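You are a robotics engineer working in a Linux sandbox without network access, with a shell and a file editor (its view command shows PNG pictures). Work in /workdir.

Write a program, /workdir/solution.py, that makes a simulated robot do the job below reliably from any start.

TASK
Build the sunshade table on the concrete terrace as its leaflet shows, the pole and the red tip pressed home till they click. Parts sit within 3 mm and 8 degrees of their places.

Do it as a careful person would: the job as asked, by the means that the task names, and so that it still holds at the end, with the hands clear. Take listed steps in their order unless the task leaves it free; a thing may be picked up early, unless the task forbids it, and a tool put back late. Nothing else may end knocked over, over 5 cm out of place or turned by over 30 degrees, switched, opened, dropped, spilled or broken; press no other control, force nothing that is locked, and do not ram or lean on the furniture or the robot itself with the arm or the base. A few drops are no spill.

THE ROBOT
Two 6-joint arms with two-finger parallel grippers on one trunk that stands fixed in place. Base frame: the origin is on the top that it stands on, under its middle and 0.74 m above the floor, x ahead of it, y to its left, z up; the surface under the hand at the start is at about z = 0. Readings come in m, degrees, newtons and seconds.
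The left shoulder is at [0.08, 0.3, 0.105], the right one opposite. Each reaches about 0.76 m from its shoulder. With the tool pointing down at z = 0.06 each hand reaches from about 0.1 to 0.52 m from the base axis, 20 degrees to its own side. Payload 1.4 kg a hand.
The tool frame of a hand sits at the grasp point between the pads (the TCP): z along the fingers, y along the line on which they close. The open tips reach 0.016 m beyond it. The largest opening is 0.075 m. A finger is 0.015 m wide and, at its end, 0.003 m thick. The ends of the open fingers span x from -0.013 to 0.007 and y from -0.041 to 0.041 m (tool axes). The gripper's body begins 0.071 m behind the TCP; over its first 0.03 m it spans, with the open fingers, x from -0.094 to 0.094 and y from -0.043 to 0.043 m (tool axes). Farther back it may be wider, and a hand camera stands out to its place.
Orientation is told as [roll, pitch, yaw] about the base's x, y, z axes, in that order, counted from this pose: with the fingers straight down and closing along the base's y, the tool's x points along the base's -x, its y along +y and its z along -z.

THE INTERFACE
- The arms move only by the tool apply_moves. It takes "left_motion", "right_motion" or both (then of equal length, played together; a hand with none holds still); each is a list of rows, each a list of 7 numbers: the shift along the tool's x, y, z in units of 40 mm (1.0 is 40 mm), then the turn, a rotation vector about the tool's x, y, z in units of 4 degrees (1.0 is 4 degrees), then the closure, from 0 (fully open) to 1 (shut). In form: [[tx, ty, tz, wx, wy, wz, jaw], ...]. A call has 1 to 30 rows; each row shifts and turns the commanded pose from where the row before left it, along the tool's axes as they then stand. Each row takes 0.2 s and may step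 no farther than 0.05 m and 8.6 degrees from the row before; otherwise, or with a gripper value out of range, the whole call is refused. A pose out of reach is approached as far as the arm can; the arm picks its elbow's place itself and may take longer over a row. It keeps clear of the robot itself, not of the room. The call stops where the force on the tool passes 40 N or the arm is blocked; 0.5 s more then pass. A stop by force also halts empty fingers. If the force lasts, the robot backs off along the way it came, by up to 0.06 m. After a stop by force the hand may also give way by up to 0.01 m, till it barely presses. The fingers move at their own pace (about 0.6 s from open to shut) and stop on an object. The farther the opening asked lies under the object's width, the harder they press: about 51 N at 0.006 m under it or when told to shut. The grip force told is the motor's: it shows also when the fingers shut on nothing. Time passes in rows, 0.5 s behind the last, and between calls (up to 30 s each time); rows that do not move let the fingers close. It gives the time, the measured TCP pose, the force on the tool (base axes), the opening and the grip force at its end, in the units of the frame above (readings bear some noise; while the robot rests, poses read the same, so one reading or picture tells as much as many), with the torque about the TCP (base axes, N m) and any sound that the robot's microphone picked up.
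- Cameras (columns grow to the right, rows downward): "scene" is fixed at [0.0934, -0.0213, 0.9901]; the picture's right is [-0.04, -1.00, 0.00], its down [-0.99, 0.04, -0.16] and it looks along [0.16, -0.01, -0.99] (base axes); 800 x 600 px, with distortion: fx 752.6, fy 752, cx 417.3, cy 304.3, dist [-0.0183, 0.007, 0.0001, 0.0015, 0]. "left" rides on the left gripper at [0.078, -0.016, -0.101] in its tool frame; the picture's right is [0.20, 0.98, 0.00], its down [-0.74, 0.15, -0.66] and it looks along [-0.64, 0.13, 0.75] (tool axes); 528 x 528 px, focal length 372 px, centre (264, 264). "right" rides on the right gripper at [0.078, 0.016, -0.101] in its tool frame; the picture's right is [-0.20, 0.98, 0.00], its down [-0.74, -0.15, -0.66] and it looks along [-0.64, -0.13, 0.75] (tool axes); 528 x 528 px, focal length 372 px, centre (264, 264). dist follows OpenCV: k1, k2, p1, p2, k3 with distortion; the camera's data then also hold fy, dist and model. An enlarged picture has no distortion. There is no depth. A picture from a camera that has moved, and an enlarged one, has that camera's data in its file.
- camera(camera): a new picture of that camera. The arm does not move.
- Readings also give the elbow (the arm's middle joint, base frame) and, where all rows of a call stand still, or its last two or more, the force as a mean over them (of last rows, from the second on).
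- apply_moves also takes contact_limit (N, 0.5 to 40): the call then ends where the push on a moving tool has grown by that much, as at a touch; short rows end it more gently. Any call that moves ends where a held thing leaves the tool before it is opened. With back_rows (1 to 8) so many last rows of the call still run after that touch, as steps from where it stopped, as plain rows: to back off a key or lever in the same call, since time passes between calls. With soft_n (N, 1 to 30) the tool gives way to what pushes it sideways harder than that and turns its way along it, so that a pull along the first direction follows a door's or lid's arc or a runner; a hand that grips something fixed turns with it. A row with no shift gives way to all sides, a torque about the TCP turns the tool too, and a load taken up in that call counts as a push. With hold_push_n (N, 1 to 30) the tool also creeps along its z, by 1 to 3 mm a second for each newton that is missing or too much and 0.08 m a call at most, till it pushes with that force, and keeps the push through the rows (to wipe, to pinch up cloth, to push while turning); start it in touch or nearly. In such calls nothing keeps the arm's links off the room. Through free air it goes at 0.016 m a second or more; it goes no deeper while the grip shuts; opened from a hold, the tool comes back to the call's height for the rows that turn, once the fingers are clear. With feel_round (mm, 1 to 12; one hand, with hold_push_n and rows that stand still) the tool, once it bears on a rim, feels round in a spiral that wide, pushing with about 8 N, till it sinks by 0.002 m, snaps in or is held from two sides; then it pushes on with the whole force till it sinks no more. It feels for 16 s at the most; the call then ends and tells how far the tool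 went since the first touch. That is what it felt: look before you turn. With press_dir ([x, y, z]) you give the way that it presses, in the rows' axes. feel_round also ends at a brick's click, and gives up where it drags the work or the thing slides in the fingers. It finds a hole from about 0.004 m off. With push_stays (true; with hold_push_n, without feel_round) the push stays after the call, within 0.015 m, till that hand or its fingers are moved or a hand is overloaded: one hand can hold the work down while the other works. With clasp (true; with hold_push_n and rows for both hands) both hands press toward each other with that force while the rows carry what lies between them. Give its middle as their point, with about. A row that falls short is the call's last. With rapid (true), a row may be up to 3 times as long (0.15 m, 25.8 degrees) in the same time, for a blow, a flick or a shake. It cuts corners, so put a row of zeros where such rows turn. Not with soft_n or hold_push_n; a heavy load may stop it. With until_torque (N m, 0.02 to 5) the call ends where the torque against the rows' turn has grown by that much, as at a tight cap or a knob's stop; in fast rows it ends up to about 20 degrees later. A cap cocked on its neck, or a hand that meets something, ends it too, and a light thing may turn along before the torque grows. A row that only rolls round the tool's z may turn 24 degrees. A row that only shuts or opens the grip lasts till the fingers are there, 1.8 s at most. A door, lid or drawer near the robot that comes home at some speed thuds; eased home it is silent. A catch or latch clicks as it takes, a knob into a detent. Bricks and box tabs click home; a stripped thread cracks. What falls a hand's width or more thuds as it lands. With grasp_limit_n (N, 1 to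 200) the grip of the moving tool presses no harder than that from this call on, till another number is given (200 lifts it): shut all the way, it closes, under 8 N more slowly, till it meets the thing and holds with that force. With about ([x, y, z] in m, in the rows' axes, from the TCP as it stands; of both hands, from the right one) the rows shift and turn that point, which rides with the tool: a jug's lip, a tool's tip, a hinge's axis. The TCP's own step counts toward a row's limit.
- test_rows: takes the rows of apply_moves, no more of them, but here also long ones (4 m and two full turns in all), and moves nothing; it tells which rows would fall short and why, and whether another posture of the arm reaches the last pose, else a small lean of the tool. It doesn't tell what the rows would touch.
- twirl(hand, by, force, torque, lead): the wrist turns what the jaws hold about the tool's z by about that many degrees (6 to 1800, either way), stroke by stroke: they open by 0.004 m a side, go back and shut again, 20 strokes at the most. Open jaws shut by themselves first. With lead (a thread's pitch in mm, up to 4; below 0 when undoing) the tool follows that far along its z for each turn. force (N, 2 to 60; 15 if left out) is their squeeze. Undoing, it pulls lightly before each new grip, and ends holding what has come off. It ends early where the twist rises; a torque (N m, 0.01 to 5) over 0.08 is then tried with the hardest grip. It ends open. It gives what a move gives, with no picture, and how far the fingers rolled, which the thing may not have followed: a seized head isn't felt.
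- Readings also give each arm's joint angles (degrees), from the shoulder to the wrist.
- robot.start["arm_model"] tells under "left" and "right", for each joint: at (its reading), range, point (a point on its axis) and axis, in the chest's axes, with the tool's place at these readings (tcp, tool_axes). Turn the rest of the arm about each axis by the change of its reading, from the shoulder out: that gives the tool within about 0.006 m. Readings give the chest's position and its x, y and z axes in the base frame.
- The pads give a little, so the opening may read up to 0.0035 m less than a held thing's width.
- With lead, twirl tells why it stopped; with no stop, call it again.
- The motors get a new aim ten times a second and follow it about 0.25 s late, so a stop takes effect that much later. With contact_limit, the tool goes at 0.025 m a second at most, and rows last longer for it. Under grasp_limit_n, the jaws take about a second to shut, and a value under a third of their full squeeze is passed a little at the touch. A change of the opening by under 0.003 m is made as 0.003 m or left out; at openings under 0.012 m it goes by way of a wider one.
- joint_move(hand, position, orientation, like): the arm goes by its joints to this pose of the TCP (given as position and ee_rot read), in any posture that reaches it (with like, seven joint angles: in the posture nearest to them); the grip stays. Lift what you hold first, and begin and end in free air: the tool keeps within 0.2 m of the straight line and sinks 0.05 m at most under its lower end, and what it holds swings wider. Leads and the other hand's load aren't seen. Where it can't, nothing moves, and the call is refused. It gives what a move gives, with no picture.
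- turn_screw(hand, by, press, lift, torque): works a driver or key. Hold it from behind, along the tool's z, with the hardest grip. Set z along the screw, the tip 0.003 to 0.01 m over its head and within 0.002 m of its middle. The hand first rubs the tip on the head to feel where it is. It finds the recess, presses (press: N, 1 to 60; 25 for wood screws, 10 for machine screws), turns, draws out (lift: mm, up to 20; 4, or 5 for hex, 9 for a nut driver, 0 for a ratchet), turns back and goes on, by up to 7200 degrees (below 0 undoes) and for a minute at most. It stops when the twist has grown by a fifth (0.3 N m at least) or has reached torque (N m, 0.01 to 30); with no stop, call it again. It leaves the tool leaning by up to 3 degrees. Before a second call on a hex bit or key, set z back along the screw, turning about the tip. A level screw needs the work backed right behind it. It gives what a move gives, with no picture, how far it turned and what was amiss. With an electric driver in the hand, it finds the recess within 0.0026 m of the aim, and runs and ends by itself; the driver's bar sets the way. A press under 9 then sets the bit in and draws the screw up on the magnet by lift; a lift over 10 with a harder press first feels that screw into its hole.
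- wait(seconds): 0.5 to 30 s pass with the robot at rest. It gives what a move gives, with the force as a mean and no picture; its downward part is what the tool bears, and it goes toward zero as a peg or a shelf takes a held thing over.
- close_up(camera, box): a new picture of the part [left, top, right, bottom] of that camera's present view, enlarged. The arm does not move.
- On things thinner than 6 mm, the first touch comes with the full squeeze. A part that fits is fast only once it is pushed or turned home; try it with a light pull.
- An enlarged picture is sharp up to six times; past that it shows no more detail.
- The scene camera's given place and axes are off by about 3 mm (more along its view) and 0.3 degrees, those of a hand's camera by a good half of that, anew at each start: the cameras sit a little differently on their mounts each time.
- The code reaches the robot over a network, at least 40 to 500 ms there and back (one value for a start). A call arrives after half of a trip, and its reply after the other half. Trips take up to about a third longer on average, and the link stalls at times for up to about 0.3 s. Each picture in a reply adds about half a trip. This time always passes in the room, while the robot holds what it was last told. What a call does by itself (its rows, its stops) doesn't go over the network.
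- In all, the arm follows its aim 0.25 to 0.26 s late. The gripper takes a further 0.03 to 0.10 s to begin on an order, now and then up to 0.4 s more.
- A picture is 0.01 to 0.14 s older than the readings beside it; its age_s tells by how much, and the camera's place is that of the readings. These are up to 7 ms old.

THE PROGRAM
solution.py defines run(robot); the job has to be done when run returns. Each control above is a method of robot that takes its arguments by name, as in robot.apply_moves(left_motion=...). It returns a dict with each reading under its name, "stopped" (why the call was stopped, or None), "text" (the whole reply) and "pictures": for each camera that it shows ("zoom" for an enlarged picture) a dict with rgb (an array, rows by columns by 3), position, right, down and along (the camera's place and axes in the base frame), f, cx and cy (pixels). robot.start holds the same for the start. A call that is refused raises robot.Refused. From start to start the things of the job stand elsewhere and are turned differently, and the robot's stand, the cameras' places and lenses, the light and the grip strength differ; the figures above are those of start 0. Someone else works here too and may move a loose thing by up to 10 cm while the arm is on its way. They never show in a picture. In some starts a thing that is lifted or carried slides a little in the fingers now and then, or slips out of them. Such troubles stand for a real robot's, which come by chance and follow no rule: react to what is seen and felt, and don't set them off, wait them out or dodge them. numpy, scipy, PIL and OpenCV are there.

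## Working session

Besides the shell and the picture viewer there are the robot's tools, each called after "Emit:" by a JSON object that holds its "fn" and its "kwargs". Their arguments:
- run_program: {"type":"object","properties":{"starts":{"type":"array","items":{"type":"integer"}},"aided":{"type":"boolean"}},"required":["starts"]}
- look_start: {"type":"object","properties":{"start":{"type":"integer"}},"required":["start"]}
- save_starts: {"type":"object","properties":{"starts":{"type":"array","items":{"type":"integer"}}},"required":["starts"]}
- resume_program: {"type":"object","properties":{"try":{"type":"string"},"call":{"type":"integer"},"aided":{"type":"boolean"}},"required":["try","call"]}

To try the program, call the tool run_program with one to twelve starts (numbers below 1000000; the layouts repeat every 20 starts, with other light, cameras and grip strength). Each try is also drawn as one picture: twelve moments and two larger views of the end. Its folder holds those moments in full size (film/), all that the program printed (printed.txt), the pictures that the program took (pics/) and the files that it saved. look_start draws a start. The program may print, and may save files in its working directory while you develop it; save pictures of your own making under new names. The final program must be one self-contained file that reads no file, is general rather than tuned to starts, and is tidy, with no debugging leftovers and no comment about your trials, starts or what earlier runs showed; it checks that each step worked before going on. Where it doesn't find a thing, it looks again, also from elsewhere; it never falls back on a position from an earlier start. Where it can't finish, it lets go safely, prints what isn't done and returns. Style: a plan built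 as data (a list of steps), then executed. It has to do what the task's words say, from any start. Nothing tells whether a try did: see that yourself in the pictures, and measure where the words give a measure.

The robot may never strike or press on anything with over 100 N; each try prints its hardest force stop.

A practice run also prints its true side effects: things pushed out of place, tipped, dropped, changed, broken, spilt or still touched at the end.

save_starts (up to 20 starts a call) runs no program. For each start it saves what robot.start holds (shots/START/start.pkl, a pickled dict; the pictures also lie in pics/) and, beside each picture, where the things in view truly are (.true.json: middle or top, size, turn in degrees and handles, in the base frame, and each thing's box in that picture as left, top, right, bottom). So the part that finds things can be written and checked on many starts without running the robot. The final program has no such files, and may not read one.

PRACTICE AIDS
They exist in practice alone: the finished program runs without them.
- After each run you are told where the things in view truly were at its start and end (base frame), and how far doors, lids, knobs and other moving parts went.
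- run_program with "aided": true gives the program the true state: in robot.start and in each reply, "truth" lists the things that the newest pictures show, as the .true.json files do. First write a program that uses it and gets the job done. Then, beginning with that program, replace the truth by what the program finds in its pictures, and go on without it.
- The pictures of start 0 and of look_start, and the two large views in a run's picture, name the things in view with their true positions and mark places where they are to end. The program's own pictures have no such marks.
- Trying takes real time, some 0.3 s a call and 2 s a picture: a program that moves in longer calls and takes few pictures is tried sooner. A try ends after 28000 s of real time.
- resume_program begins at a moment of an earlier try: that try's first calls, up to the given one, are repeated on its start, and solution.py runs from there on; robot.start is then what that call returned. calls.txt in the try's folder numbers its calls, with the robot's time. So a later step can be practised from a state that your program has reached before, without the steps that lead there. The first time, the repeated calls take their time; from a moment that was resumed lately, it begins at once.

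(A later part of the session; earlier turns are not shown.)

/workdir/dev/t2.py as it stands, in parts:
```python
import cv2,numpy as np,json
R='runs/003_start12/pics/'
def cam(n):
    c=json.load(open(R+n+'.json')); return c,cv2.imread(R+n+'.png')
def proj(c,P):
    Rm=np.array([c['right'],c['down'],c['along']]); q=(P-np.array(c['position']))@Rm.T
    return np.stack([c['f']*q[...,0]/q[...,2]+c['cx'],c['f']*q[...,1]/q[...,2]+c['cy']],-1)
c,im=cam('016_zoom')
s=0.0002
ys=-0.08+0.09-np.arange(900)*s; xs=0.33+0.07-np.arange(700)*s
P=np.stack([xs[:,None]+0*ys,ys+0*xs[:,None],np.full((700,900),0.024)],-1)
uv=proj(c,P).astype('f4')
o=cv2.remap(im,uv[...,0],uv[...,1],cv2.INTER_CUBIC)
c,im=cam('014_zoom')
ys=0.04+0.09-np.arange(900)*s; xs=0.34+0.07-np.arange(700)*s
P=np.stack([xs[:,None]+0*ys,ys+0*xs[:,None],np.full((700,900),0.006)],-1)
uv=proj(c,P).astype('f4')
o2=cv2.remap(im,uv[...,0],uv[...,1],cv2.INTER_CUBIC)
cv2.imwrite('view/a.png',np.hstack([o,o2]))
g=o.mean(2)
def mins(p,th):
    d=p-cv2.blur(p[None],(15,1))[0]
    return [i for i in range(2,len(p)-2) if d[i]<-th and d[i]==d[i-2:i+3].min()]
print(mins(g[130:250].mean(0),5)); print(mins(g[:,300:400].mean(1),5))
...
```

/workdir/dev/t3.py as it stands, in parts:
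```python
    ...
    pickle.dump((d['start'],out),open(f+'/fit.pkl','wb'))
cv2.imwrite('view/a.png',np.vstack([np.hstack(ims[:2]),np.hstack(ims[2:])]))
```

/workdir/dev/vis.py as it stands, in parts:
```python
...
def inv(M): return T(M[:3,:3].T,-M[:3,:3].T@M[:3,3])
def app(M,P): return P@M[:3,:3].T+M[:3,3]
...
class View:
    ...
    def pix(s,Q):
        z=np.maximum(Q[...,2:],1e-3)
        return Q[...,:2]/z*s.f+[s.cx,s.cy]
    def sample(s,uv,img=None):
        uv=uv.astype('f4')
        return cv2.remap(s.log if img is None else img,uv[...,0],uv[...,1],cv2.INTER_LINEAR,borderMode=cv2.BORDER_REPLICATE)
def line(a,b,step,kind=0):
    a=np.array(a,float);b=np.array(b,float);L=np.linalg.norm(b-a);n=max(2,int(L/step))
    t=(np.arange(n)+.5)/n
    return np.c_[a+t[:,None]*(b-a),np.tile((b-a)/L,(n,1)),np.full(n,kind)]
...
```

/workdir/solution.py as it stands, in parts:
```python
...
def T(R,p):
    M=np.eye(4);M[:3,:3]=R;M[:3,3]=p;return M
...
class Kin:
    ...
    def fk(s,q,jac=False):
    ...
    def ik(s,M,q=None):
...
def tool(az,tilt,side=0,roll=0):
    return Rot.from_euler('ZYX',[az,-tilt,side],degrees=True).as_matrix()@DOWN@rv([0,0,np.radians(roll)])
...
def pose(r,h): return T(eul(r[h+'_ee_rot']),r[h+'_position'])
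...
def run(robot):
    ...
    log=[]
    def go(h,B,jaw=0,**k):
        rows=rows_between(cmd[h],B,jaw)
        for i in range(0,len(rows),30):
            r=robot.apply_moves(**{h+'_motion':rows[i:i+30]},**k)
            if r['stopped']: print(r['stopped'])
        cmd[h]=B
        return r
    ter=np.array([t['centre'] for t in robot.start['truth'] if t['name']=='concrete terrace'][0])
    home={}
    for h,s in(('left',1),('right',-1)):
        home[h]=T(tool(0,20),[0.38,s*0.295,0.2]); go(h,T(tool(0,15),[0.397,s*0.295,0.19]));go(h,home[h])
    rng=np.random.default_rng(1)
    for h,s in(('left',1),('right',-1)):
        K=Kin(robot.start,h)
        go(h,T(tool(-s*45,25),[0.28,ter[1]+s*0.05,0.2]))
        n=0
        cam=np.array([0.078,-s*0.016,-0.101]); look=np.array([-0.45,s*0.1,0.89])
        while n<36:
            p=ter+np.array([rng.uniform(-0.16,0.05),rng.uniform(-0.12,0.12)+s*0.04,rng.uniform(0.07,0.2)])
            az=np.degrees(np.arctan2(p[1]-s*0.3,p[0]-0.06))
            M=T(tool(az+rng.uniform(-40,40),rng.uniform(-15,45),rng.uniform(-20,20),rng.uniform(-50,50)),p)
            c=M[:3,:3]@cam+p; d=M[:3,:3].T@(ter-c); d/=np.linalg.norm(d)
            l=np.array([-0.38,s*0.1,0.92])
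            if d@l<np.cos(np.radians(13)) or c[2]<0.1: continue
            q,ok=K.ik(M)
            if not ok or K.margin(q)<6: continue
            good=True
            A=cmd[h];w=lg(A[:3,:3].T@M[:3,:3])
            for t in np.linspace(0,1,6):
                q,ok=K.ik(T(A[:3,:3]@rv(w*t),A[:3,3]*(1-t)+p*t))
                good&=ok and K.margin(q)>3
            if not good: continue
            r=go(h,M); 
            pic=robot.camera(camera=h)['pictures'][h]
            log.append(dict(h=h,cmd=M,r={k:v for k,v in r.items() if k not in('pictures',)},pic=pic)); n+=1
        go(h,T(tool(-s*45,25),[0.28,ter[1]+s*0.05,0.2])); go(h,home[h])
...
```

```bash
cd /workdir; python3 - <<'E'
s=open('solution.py').read()
s=s[:s.index("    ter=np.array")]
s+='''
    import cv2
    sc=robot.start['pictures']['scene']
    def box(p,half):
        q=np.array([sc['right'],sc['down'],sc['along']])@(p-sc['position'])
        u=q[:2]/q[2]*sc['f']+[sc['cx'],sc['cy']]; k=half/q[2]*sc['f']
        return [int(u[0]-k*1.33),int(u[1]-k),int(u[0]+k*1.33),int(u[1]+k)]
    for h,s in(('left',1),('right',-1)):
        go(h,T(tool(0,15),[0.397,s*0.295,0.19]));go(h,T(tool(0,20),[0.36,s*0.33,0.2]))
    h='right'
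    for roll,jaw in((0,0),(90,0),(90,1),(-90,1),(0,1)):
        r=go(h,T(tool(50,95,0,roll),[0.36,0.06,0.25]),jaw)
        r=go(h,cmd[h],jaw)
        P=pose(r,h)
        print(r['text'])
        for c,half in(([0,0,-.05],.09),([-.04,0,-.17],.15)):
            pic=robot.close_up(camera='scene',box=box(P[:3,:3]@c+P[:3,3],half))['pictures']['zoom']
            log.append(dict(P=P,pic=pic,q=r['right_joint angles']))
    pic=robot.camera(camera=h)
    r=go(h,T(tool(50,95),[0.6,0.36,0.25]));print(r['text'],r.keys())
    r=go(h,cmd[h]);print(r['text'])
    pickle.dump(log,open('g.pkl','wb'))
'''
s=s.replace("T(tool(50,95),[0.6,0.36,0.25])","T(tool(50,95),[0.36,0.3,0.3])")
open('solution.py','w').write(s)
E
```

```text
(no output)
```

Emit:
{"fn": "run_program", "kwargs": {"starts": [1]}}

```text
start 1: the program ran to its end; ended at 35 s after 27 calls; force stops 0; side effects: none; picture: runs/006_start1/film.png
truly, at the start (base frame, m): toy stool middle [0.234, 0.091, 0.025], turned 58.0 degrees; toy stool middle [0.19, -0.069, 0.013], turned 83.0 degrees; short paper sleeve middle [0.249, 0.015, 0.021], turned 46.0 degrees; round table top middle [0.38, 0.12, 0.015], turned -90.0 degrees; long paper sleeve middle [0.255, 0.137, 0.031], turned -4.0 degrees; large canopy middle [0.38, -0.197, 0.027], turned -90.0 degrees; small canopy middle [0.378, -0.329, 0.02], turned -156.0 degrees; bamboo pole middle [0.385, 0.212, 0.084], turned 90.0 degrees; sunshade tip middle [0.241, 0.229, 0.013], turned -140.0 degrees; sunshade table leaflet middle [0.601, -0.122, 0.133], turned -93.0 degrees; concrete terrace middle [0.33, -0.03, 0.015], turned -90.0 degrees; tower staircase middle [0.275, -0.55, 0.035], turned -90.0 degrees; sunshade work board middle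 [0.34, -0.03, 0.012], turned -90.0 degrees; water chute middle [0.438, -0.617, 0.048], turned -90.0 degrees; wooden parts holder middle [0.41, -0.625, 0.044], turned -90.0 degrees; beaded lane line middle [0.375, -0.625, 0.023], turned -90.0 degrees
truly, at the end (base frame, m): toy stool middle [0.234, 0.091, 0.025], turned 58.0 degrees; toy stool middle [0.19, -0.069, 0.013], turned 83.0 degrees; short paper sleeve middle [0.249, 0.015, 0.021], turned 46.0 degrees; round table top middle [0.38, 0.12, 0.015], turned -90.0 degrees; long paper sleeve middle [0.255, 0.137, 0.031], turned -4.0 degrees; large canopy middle [0.38, -0.197, 0.027], turned -90.0 degrees; small canopy middle [0.378, -0.329, 0.02], turned -156.0 degrees; bamboo pole middle [0.385, 0.212, 0.084], turned 90.0 degrees; sunshade tip middle [0.241, 0.229, 0.013], turned -140.0 degrees; sunshade work board middle [0.34, -0.03, 0.012], turned -90.0 degrees; concrete terrace middle [0.33, -0.03, 0.015], turned -90.0 degrees
0.0618, 0.2425]
right_ee_rot: [-174.3, -85.7, -136.2]
right_wrist_force: [-0.1, 0.7, -1.6]
right_mean force: [-0.09, 0.21, -0.8]
right_ft_torque: [-0.01, -0.05, -0.01]
right_grip_width: 0.0
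right_grasp_force: 39.2
right_joint angles: [50.8, -5.4, 0.0, 132.4, -41.2, 91.3, -0.5]
right_elbow: [0.057, -0.3041, 0.368]
right joints allow a turn about the tool's z of: [110.0, -110.0]
chest position: [0.0, -0.0001, 0.105]
chest axes: [[1.0, 0.0, 0.0], [0.0, 1.0, 0.0], [0.0, 0.0, 1.0]]
t: 34.5
left_position: [0.365, 0.3339, 0.1995]
left_ee_rot: [0.4, -20.2, 0.4]
left_wrist_force: [3.3, 5.3, 0.9]
left_ft_torque: [-0.54, 0.23, -0.1]
left_grip_width: 0.075
left_grasp_force: 0.0
left_joint angles: [-6.4, 0.7, 0.0, 86.7, 72.5, 88.4, -5.7]
left_elbow: [0.083, 0.3029, 0.3691]
right_position: [0.3617, 0.2923, 0.3036]
right_ee_rot: [179.2, -85.1, -129.6]
right_wrist_force: [-2.9, -6.7, -0.9]
right_ft_torque: [0.07, -0.05, 0.18]
right_grip_width: 0.0747
right_grasp_force: 0.0
right_joint angles: [67.5, 36.1, 0.0, 65.9, -17.2, 107.7, -1.5]
right_elbow: [0.1269, -0.1382, 0.318]
right joints allow a turn about the tool's z of: [20.0, -70.0]
chest position: [0.0, -0.0001, 0.105]
chest axes: [[1.0, 0.0, 0.0], [0.0, 1.0, 0.0], [0.0, 0.0, 1.0]] dict_keys(['stopped', 'text', 't', 'left_position', 'left_ee_rot', 'left_wrist_force', 'left_ft_torque', 'left_grip_width', 'left_grasp_force', 'left_joint angles', 'left_elbow', 'right_position', 'right_ee_rot', 'right_wrist_force', 'right_ft_torque', 'right_grip_width', 'right_grasp_force', 'right_joint angles', 'right_elbow', "right joints allow a turn about the tool's z of", 'chest position', 'chest axes', 'pictures'])
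t: 35.4
left_position: [0.3652, 0.334, 0.1995]
left_ee_rot: [0.5, -20.3, 0.4]
left_wrist_force: [1.4, 3.8, 1.2]
left_mean force: [1.43, 3.42, 1.38]
left_ft_torque: [-0.38, 0.15, -0.12]
left_grip_width: 0.075
left_grasp_force: 0.1
left_joint angles: [-6.5, 0.7, 0.0, 86.7, 72.4, 88.4, -5.7]
left_elbow: [0.083, 0.3029, 0.3691]
right_position: [0.3616, 0.2924, 0.3038]
right_ee_rot: [179.6, -85.1, -129.9]
right_wrist_force: [-1.4, -5.7, -2.2]
right_mean force: [-2.14, -5.57, -1.13]
right_ft_torque: [0.09, -0.07, 0.15]
right_grip_width: 0.0747
right_grasp_force: 0.0
right_joint angles: [67.5, 36.1, 0.0, 65.8, -17.1, 107.7, -1.5]
right_elbow: [0.1269, -0.1382, 0.318]
right joints allow a turn about the tool's z of: [20.0, -70.0]
chest position: [0.0, -0.0001, 0.105]
chest axes: [[1.0, 0.0, 0.0], [0.0, 1.0, 0.0], [0.0, 0.0, 1.0]]
```

```bash
cd /workdir; cat > dev/t7.py <<'E'
import sys;sys.path.insert(0,'dev')
from vis import *
import pickle
L=pickle.load(open('runs/006_start1/g.pkl','rb'))
ims=[]
for i in (0,2,4,1,3,7):
    l=L[i];v=View(l['pic']);M=inv(v.pose)@l['P'];im=np.ascontiguousarray((255*(v.rgb[...,::-1]/255.)**.55).astype('u1'))
    side=i not in(0,1,8,9)
    st=.02 if i%2==0 else .04
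    def P(a,z): return tuple(v.pix(app(M,np.array([a,0,z] if side else [0,a,z]))).round().astype(int))
    for a in np.arange(-.16,.161,st):
        cv2.line(im,P(a,.04),P(a,-.32),(0,0,255) if abs(a)<1e-6 else(0,255,0),1);cv2.putText(im,'%d'%round(a*1e3),P(a,.02),0,.4,(255,0,0),1)
    for z in np.arange(-.32,.041,st):
        cv2.line(im,P(-.16,z),P(.16,z),(0,0,255) if abs(z)<1e-6 else(0,255,0),1);cv2.putText(im,'%d'%round(z*1e3),P(.06,z),0,.4,(255,0,0),1)
    ims.append(cv2.resize(im,(666,500),interpolation=cv2.INTER_AREA))
cv2.imwrite('view/a.png',np.vstack([np.hstack(ims[:3]),np.hstack(ims[3:])]))
E
python3 dev/t7.py
```

```text
(no output)
```

View /workdir/view/a.png

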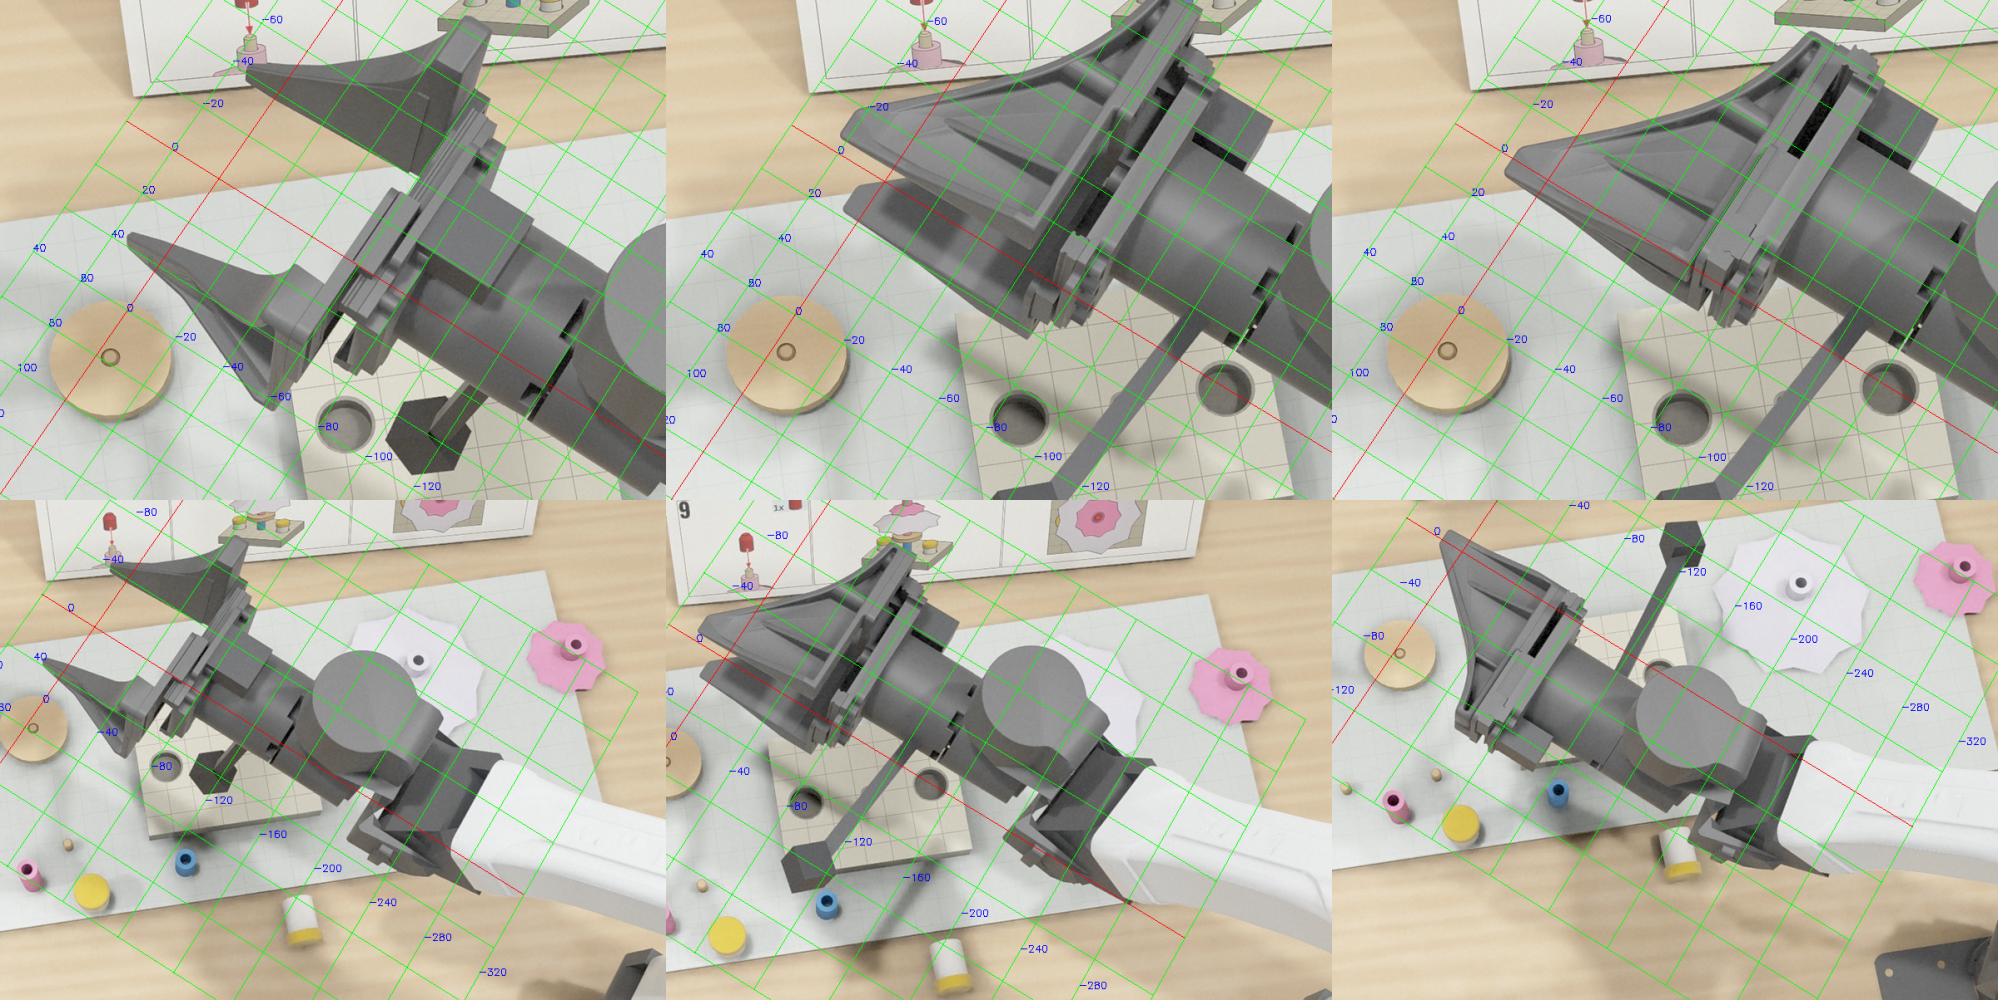

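```bash
cd /workdir; cat > dev/t7.py <<'E'
import sys;sys.path.insert(0,'dev')
from vis import *
import pickle
L=pickle.load(open('runs/006_start1/g.pkl','rb'))
ims=[]
for i in (4,6,0,8):
    l=L[i];v=View(l['pic']);M=inv(v.pose)@l['P']
    side=i not in(0,1,8,9)
    a=(np.arange(600)-(480 if side else 300))*.00025;z=.025-np.arange(460)*.00025
    A,Z=np.meshgrid(a,z)
    P=np.stack([A,0*A,Z],-1) if side else np.stack([0*A,A,Z],-1)
    im=v.sample(v.pix(app(M,P)),np.ascontiguousarray((255*(v.rgb[...,::-1]/255.)**.6).astype('u1')))
    for k in range(-120,121,10):
        u=int((480 if side else 300)+k*4); cv2.line(im,(u,0),(u,460),(0,0,255) if k==0 else (0,200,0),1); cv2.putText(im,str(k),(u,12),0,.35,(255,0,0))
        u=int(100-k*4); cv2.line(im,(0,u),(600,u),(0,0,255) if k==0 else (0,200,0),1); cv2.putText(im,str(k),(0,u),0,.35,(255,0,0))
    ims.append(im)
cv2.imwrite('view/a.png',np.vstack([np.hstack(ims[:2]),np.hstack(ims[2:])]))
E
python3 dev/t7.py; grep -v "^left\|^right\|^chest\|^t:" runs/006_start1/printed.txt | head
```

```text
(no output)
```

View /workdir/view/a.png

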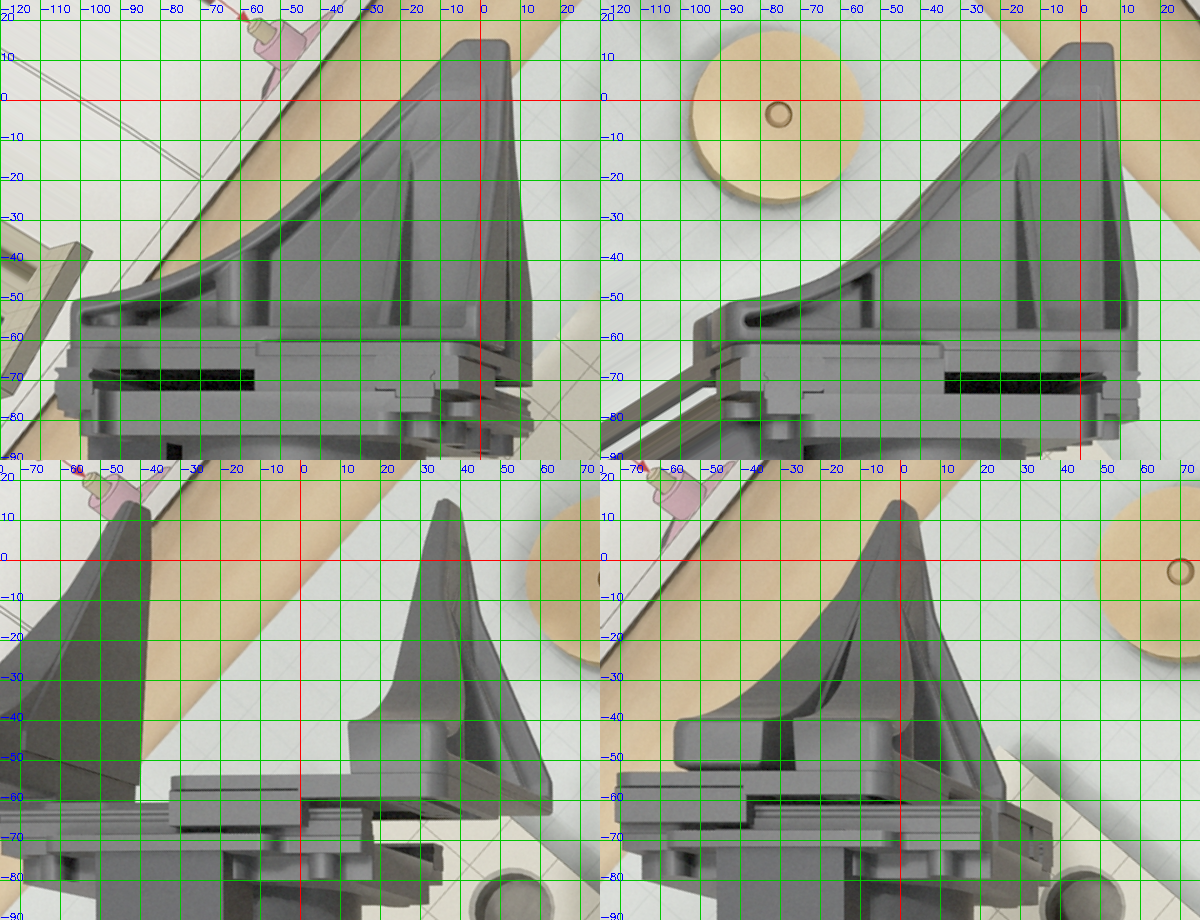

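```bash
cd /workdir; python3 - <<'E'
s=open('solution.py').read()
s=s[:s.index("    import cv2")]
s+='''
    ter=np.array([t['centre'] for t in robot.start['truth'] if t['name']=='concrete terrace'][0])
    for h,s in(('left',1),('right',-1)):
        go(h,T(tool(0,15),[0.397,s*0.295,0.19]));go(h,T(tool(0,20),[0.36,s*0.33,0.2]))
    for h,s in(('left',1),('right',-1)):
        K=Kin(robot.start,h)
        go(h,T(tool(-s*45,25),ter+[0,0,0.18]))
        q0=K.ik(cmd[h])[0]
        seq=np.r_[np.arange(0,2,.25),np.arange(2,-2,-.25),np.arange(-2,0.3,.25)]
        for js in([0,2,4],[1,3,5]):
            for a in seq:
                q=q0.copy();q[js]+=np.radians(a)
                r=go(h,K.fk(q)); log.append(dict(k='stair',h=h,js=js,qc=q,r=r))
        go(h,T(tool(-s*45,15),ter+[0.02,0,0.06]),1)
        for z in np.r_[np.arange(0.04,-0.03,-0.003),np.arange(-0.03,0.04,0.005)]:
            r=go(h,T(tool(-s*45,15),ter+[0.02,0,z]),1)
            log.append(dict(k='press',h=h,qc=K.ik(cmd[h])[0],cmd=cmd[h],r=r,pic=robot.camera(camera=h)['pictures'][h]))
            if r['stopped']: print(r['text'])
        go(h,T(tool(-s*45,25),ter+[0,0,0.18]));go(h,T(tool(0,20),[0.36,s*0.33,0.2]))
    pickle.dump((robot.start,log),open('g.pkl','wb'))
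'''
open('solution.py','w').write(s)
E
```

```text
(no output)
```

Emit:
{"fn": "run_program", "kwargs": {"starts": [12,21], "aided": true}}

```text
start 12: the program ran to its end; ended at 288 s after 304 calls; force stops 0; side effects: none; picture: runs/007_start12/film.png
truly, at the start (base frame, m): toy stool middle [0.287, -0.267, 0.025], turned -113.0 degrees; toy stool middle [0.23, 0.061, 0.025], turned 121.0 degrees; short paper sleeve middle [0.421, 0.24, 0.007], turned 179.0 degrees; round table top middle [0.38, 0.07, 0.015], turned -90.0 degrees; long paper sleeve middle [0.335, 0.215, 0.031], turned -47.0 degrees; large canopy middle [0.417, -0.287, 0.027], turned 171.0 degrees; small canopy middle [0.286, -0.375, 0.02], turned -23.0 degrees; bamboo pole middle [0.385, 0.162, 0.084], turned 90.0 degrees; sunshade tip middle [0.25, 0.141, 0.013], turned 146.0 degrees; concrete terrace middle [0.33, -0.08, 0.015], turned -90.0 degrees; sunshade work board middle [0.34, -0.08, 0.012], turned -90.0 degrees; sunshade table leaflet middle [0.606, -0.062, 0.133], turned -91.0 degrees; tower staircase middle [0.275, -0.6, 0.035], turned -90.0 degrees; water chute middle [0.438, -0.667, 0.048], turned -90.0 degrees; wooden parts holder middle [0.41, -0.675, 0.044], turned -90.0 degrees; beaded lane line middle [0.375, -0.675, 0.023], turned -90.0 degrees
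truly, at the end (base frame, m): toy stool middle [0.288, -0.267, 0.025], turned -113.0 degrees; toy stool middle [0.231, 0.061, 0.025], turned 121.0 degrees; short paper sleeve middle [0.421, 0.24, 0.007], turned 179.0 degrees; round table top middle [0.381, 0.07, 0.015], turned -90.0 degrees; long paper sleeve middle [0.336, 0.215, 0.031], turned -47.0 degrees; large canopy middle [0.418, -0.287, 0.027], turned 171.0 degrees; small canopy middle [0.287, -0.375, 0.02], turned -23.0 degrees; bamboo pole middle [0.386, 0.162, 0.084], turned 90.0 degrees; sunshade tip middle [0.25, 0.142, 0.013], turned 156.0 degrees; concrete terrace middle [0.332, -0.08, 0.015], turned -90.0 degrees; sunshade work board middle [0.341, -0.08, 0.012], turned -90.0 degrees; tower staircase middle [0.275, -0.6, 0.035], turned -90.0 degrees; water chute middle [0.438, -0.667, 0.048], turned -90.0 degrees; wooden parts holder middle [0.41, -0.675, 0.044], turned -90.0 degrees; sunshade table leaflet middle [0.606, -0.062, 0.133], turned -91.0 degrees; beaded lane line middle [0.375, -0.675, 0.023], turned -90.0 degrees

start 21: the program ran to its end; ended at 228 s after 304 calls; force stops 0; side effects: none; picture: runs/007_start21/film.png
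truly, at the start (base frame, m): toy stool middle [0.234, 0.091, 0.025], turned 58.0 degrees; toy stool middle [0.19, -0.069, 0.013], turned 83.0 degrees; short paper sleeve middle [0.249, 0.015, 0.021], turned 46.0 degrees; round table top middle [0.38, 0.12, 0.015], turned -90.0 degrees; long paper sleeve middle [0.255, 0.137, 0.031], turned -4.0 degrees; large canopy middle [0.38, -0.197, 0.027], turned -90.0 degrees; small canopy middle [0.378, -0.329, 0.02], turned -156.0 degrees; bamboo pole middle [0.385, 0.212, 0.084], turned 90.0 degrees; sunshade tip middle [0.241, 0.229, 0.013], turned -140.0 degrees; sunshade table leaflet middle [0.601, -0.122, 0.133], turned -93.0 degrees; concrete terrace middle [0.33, -0.03, 0.015], turned -90.0 degrees; tower staircase middle [0.275, -0.55, 0.035], turned -90.0 degrees; sunshade work board middle [0.34, -0.03, 0.012], turned -90.0 degrees; water chute middle [0.438, -0.617, 0.048], turned -90.0 degrees; wooden parts holder middle [0.41, -0.625, 0.044], turned -90.0 degrees; beaded lane line middle [0.375, -0.625, 0.023], turned -90.0 degrees
truly, at the end (base frame, m): toy stool middle [0.235, 0.091, 0.025], turned 58.0 degrees; toy stool middle [0.19, -0.069, 0.013], turned 83.0 degrees; short paper sleeve middle [0.25, 0.015, 0.021], turned 46.0 degrees; round table top middle [0.381, 0.12, 0.015], turned -90.0 degrees; long paper sleeve middle [0.256, 0.137, 0.031], turned -4.0 degrees; large canopy middle [0.381, -0.197, 0.027], turned -90.0 degrees; small canopy middle [0.379, -0.329, 0.02], turned -156.0 degrees; bamboo pole middle [0.386, 0.212, 0.084], turned 90.0 degrees; sunshade tip middle [0.241, 0.229, 0.013], turned 136.0 degrees; water chute middle [0.438, -0.617, 0.048], turned -90.0 degrees; sunshade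 table leaflet middle [0.601, -0.122, 0.133], turned -93.0 degrees; wooden parts holder middle [0.41, -0.625, 0.044], turned -90.0 degrees; beaded lane line middle [0.375, -0.625, 0.023], turned -90.0 degrees; slide tower middle [0.275, -0.63, 0.041], turned -90.0 degrees; concrete terrace middle [0.331, -0.03, 0.015], turned -90.0 degrees; sunshade work board middle [0.341, -0.03, 0.012], turned -90.0 degrees
```

Emit:
{"fn": "save_starts", "kwargs": {"starts": [20,21,22,23,24,25,26,27,28,29,30,31,32,33,34,35,36,37,38,39]}}

```text
shots/20: start.pkl, pics/000_scene.true.json, pics/000_right.true.json, pics/000_left.true.json
shots/21: start.pkl, pics/000_scene.true.json, pics/000_right.true.json, pics/000_left.true.json
shots/22: start.pkl, pics/000_scene.true.json, pics/000_right.true.json, pics/000_left.true.json
shots/23: start.pkl, pics/000_scene.true.json, pics/000_right.true.json, pics/000_left.true.json
shots/24: start.pkl, pics/000_scene.true.json, pics/000_right.true.json, pics/000_left.true.json
shots/25: start.pkl, pics/000_scene.true.json, pics/000_right.true.json, pics/000_left.true.json
shots/26: start.pkl, pics/000_scene.true.json, pics/000_right.true.json, pics/000_left.true.json
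shots/27: start.pkl, pics/000_scene.true.json, pics/000_right.true.json, pics/000_left.true.json
shots/28: start.pkl, pics/000_scene.true.json, pics/000_right.true.json, pics/000_left.true.json
shots/29: start.pkl, pics/000_scene.true.json, pics/000_right.true.json, pics/000_left.true.json
shots/30: start.pkl, pics/000_scene.true.json, pics/000_right.true.json, pics/000_left.true.json
shots/31: start.pkl, pics/000_scene.true.json, pics/000_right.true.json, pics/000_left.true.json
shots/32: start.pkl, pics/000_scene.true.json, pics/000_right.true.json, pics/000_left.true.json
shots/33: start.pkl, pics/000_scene.true.json, pics/000_right.true.json, pics/000_left.true.json
shots/34: start.pkl, pics/000_scene.true.json, pics/000_right.true.json, pics/000_left.true.json
shots/35: start.pkl, pics/000_scene.true.json, pics/000_right.true.json, pics/000_left.true.json
shots/36: start.pkl, pics/000_scene.true.json, pics/000_right.true.json, pics/000_left.true.json
shots/37: start.pkl, pics/000_scene.true.json, pics/000_right.true.json, pics/000_left.true.json
shots/38: start.pkl, pics/000_scene.true.json, pics/000_right.true.json, pics/000_left.true.json
shots/39: start.pkl, pics/000_scene.true.json, pics/000_right.true.json, pics/000_left.true.json
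```

```bash
cd /workdir; ls; ls dev runs; cat dev/kin.py
```

```text
dev
pics
runs
shots
solution.py
start0
view
dev:
kin.py
t1.py
t2.py
t3.py
t4.py
t5.py
t6.py
t7.py
vis.py

runs:
002_start1
003_start12
004_start12
005_start0
005_start1
005_start12
006_start1
007_start12
007_start21
import numpy as np
from scipy.spatial.transform import Rotation as Rot
DOWN=np.diag([-1.,1,-1])
def rv(v): return Rot.from_rotvec(v).as_matrix()
def lg(R): return Rot.from_matrix(R).as_rotvec()
def eul(e): return Rot.from_euler('xyz',e,degrees=True).as_matrix()@DOWN
def T(R,p):
    M=np.eye(4);M[:3,:3]=R;M[:3,3]=p;return M
def rod(a,t):
    K=np.array([[0,-a[2],a[1]],[a[2],0,-a[0]],[-a[1],a[0],0]])
    return np.eye(3)+np.sin(t)*K+(1-np.cos(t))*K@K
class Kin:
    def __init__(s,start,hand):
        m=start['arm_model'][hand]; c=np.array(start['chest position'])
        k=[0,1,3,4,5,6]
        s.q0=np.radians(np.array(m['at'])[k]); s.lim=np.radians(np.array(m['range'])[k])
        s.p=np.array(m['point'])[k]+c; s.a=np.array(m['axis'])[k]; s.a/=np.linalg.norm(s.a,axis=1)[:,None]
        R=np.array(m['tool_axes']).T; u,_,v=np.linalg.svd(R)
        s.T0=T(u@v,np.array(m['tcp'])+c)
    def fk(s,q,jac=False):
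        R=np.eye(3);t=np.zeros(3);A=[];P=[]
        for i in range(6):
            A.append(R@s.a[i]);P.append(R@s.p[i]+t)
            r=rod(s.a[i],q[i]-s.q0[i]); t=t+R@(s.p[i]-r@s.p[i]); R=R@r
        M=T(R,t)@s.T0
        if not jac: return M
        A=np.array(A);P=np.array(P)
        return M,np.vstack([np.cross(A,M[:3,3]-P).T,A.T]),P
    def ik(s,M,q=None):
        q=s.q0.copy() if q is None else q.copy()
        for it in range(60):
            F,J,_=s.fk(q,True)
            e=np.r_[M[:3,3]-F[:3,3],0.2*lg(M[:3,:3]@F[:3,:3].T)]
            if np.linalg.norm(e)<1e-5: return q,True
            J[3:]*=0.2
            d=np.linalg.solve(J.T@J+1e-5*np.eye(6),J.T@e)
            q=q+d*min(1,0.4/np.abs(d).max())
        return q,False
    def margin(s,q): return np.degrees(np.minimum(q-s.lim[:,0],s.lim[:,1]-q).min())
def tool(az,tilt,side=0,roll=0):
    return Rot.from_euler('ZYX',[az,-tilt,side],degrees=True).as_matrix()@DOWN@rv([0,0,np.radians(roll)])
```

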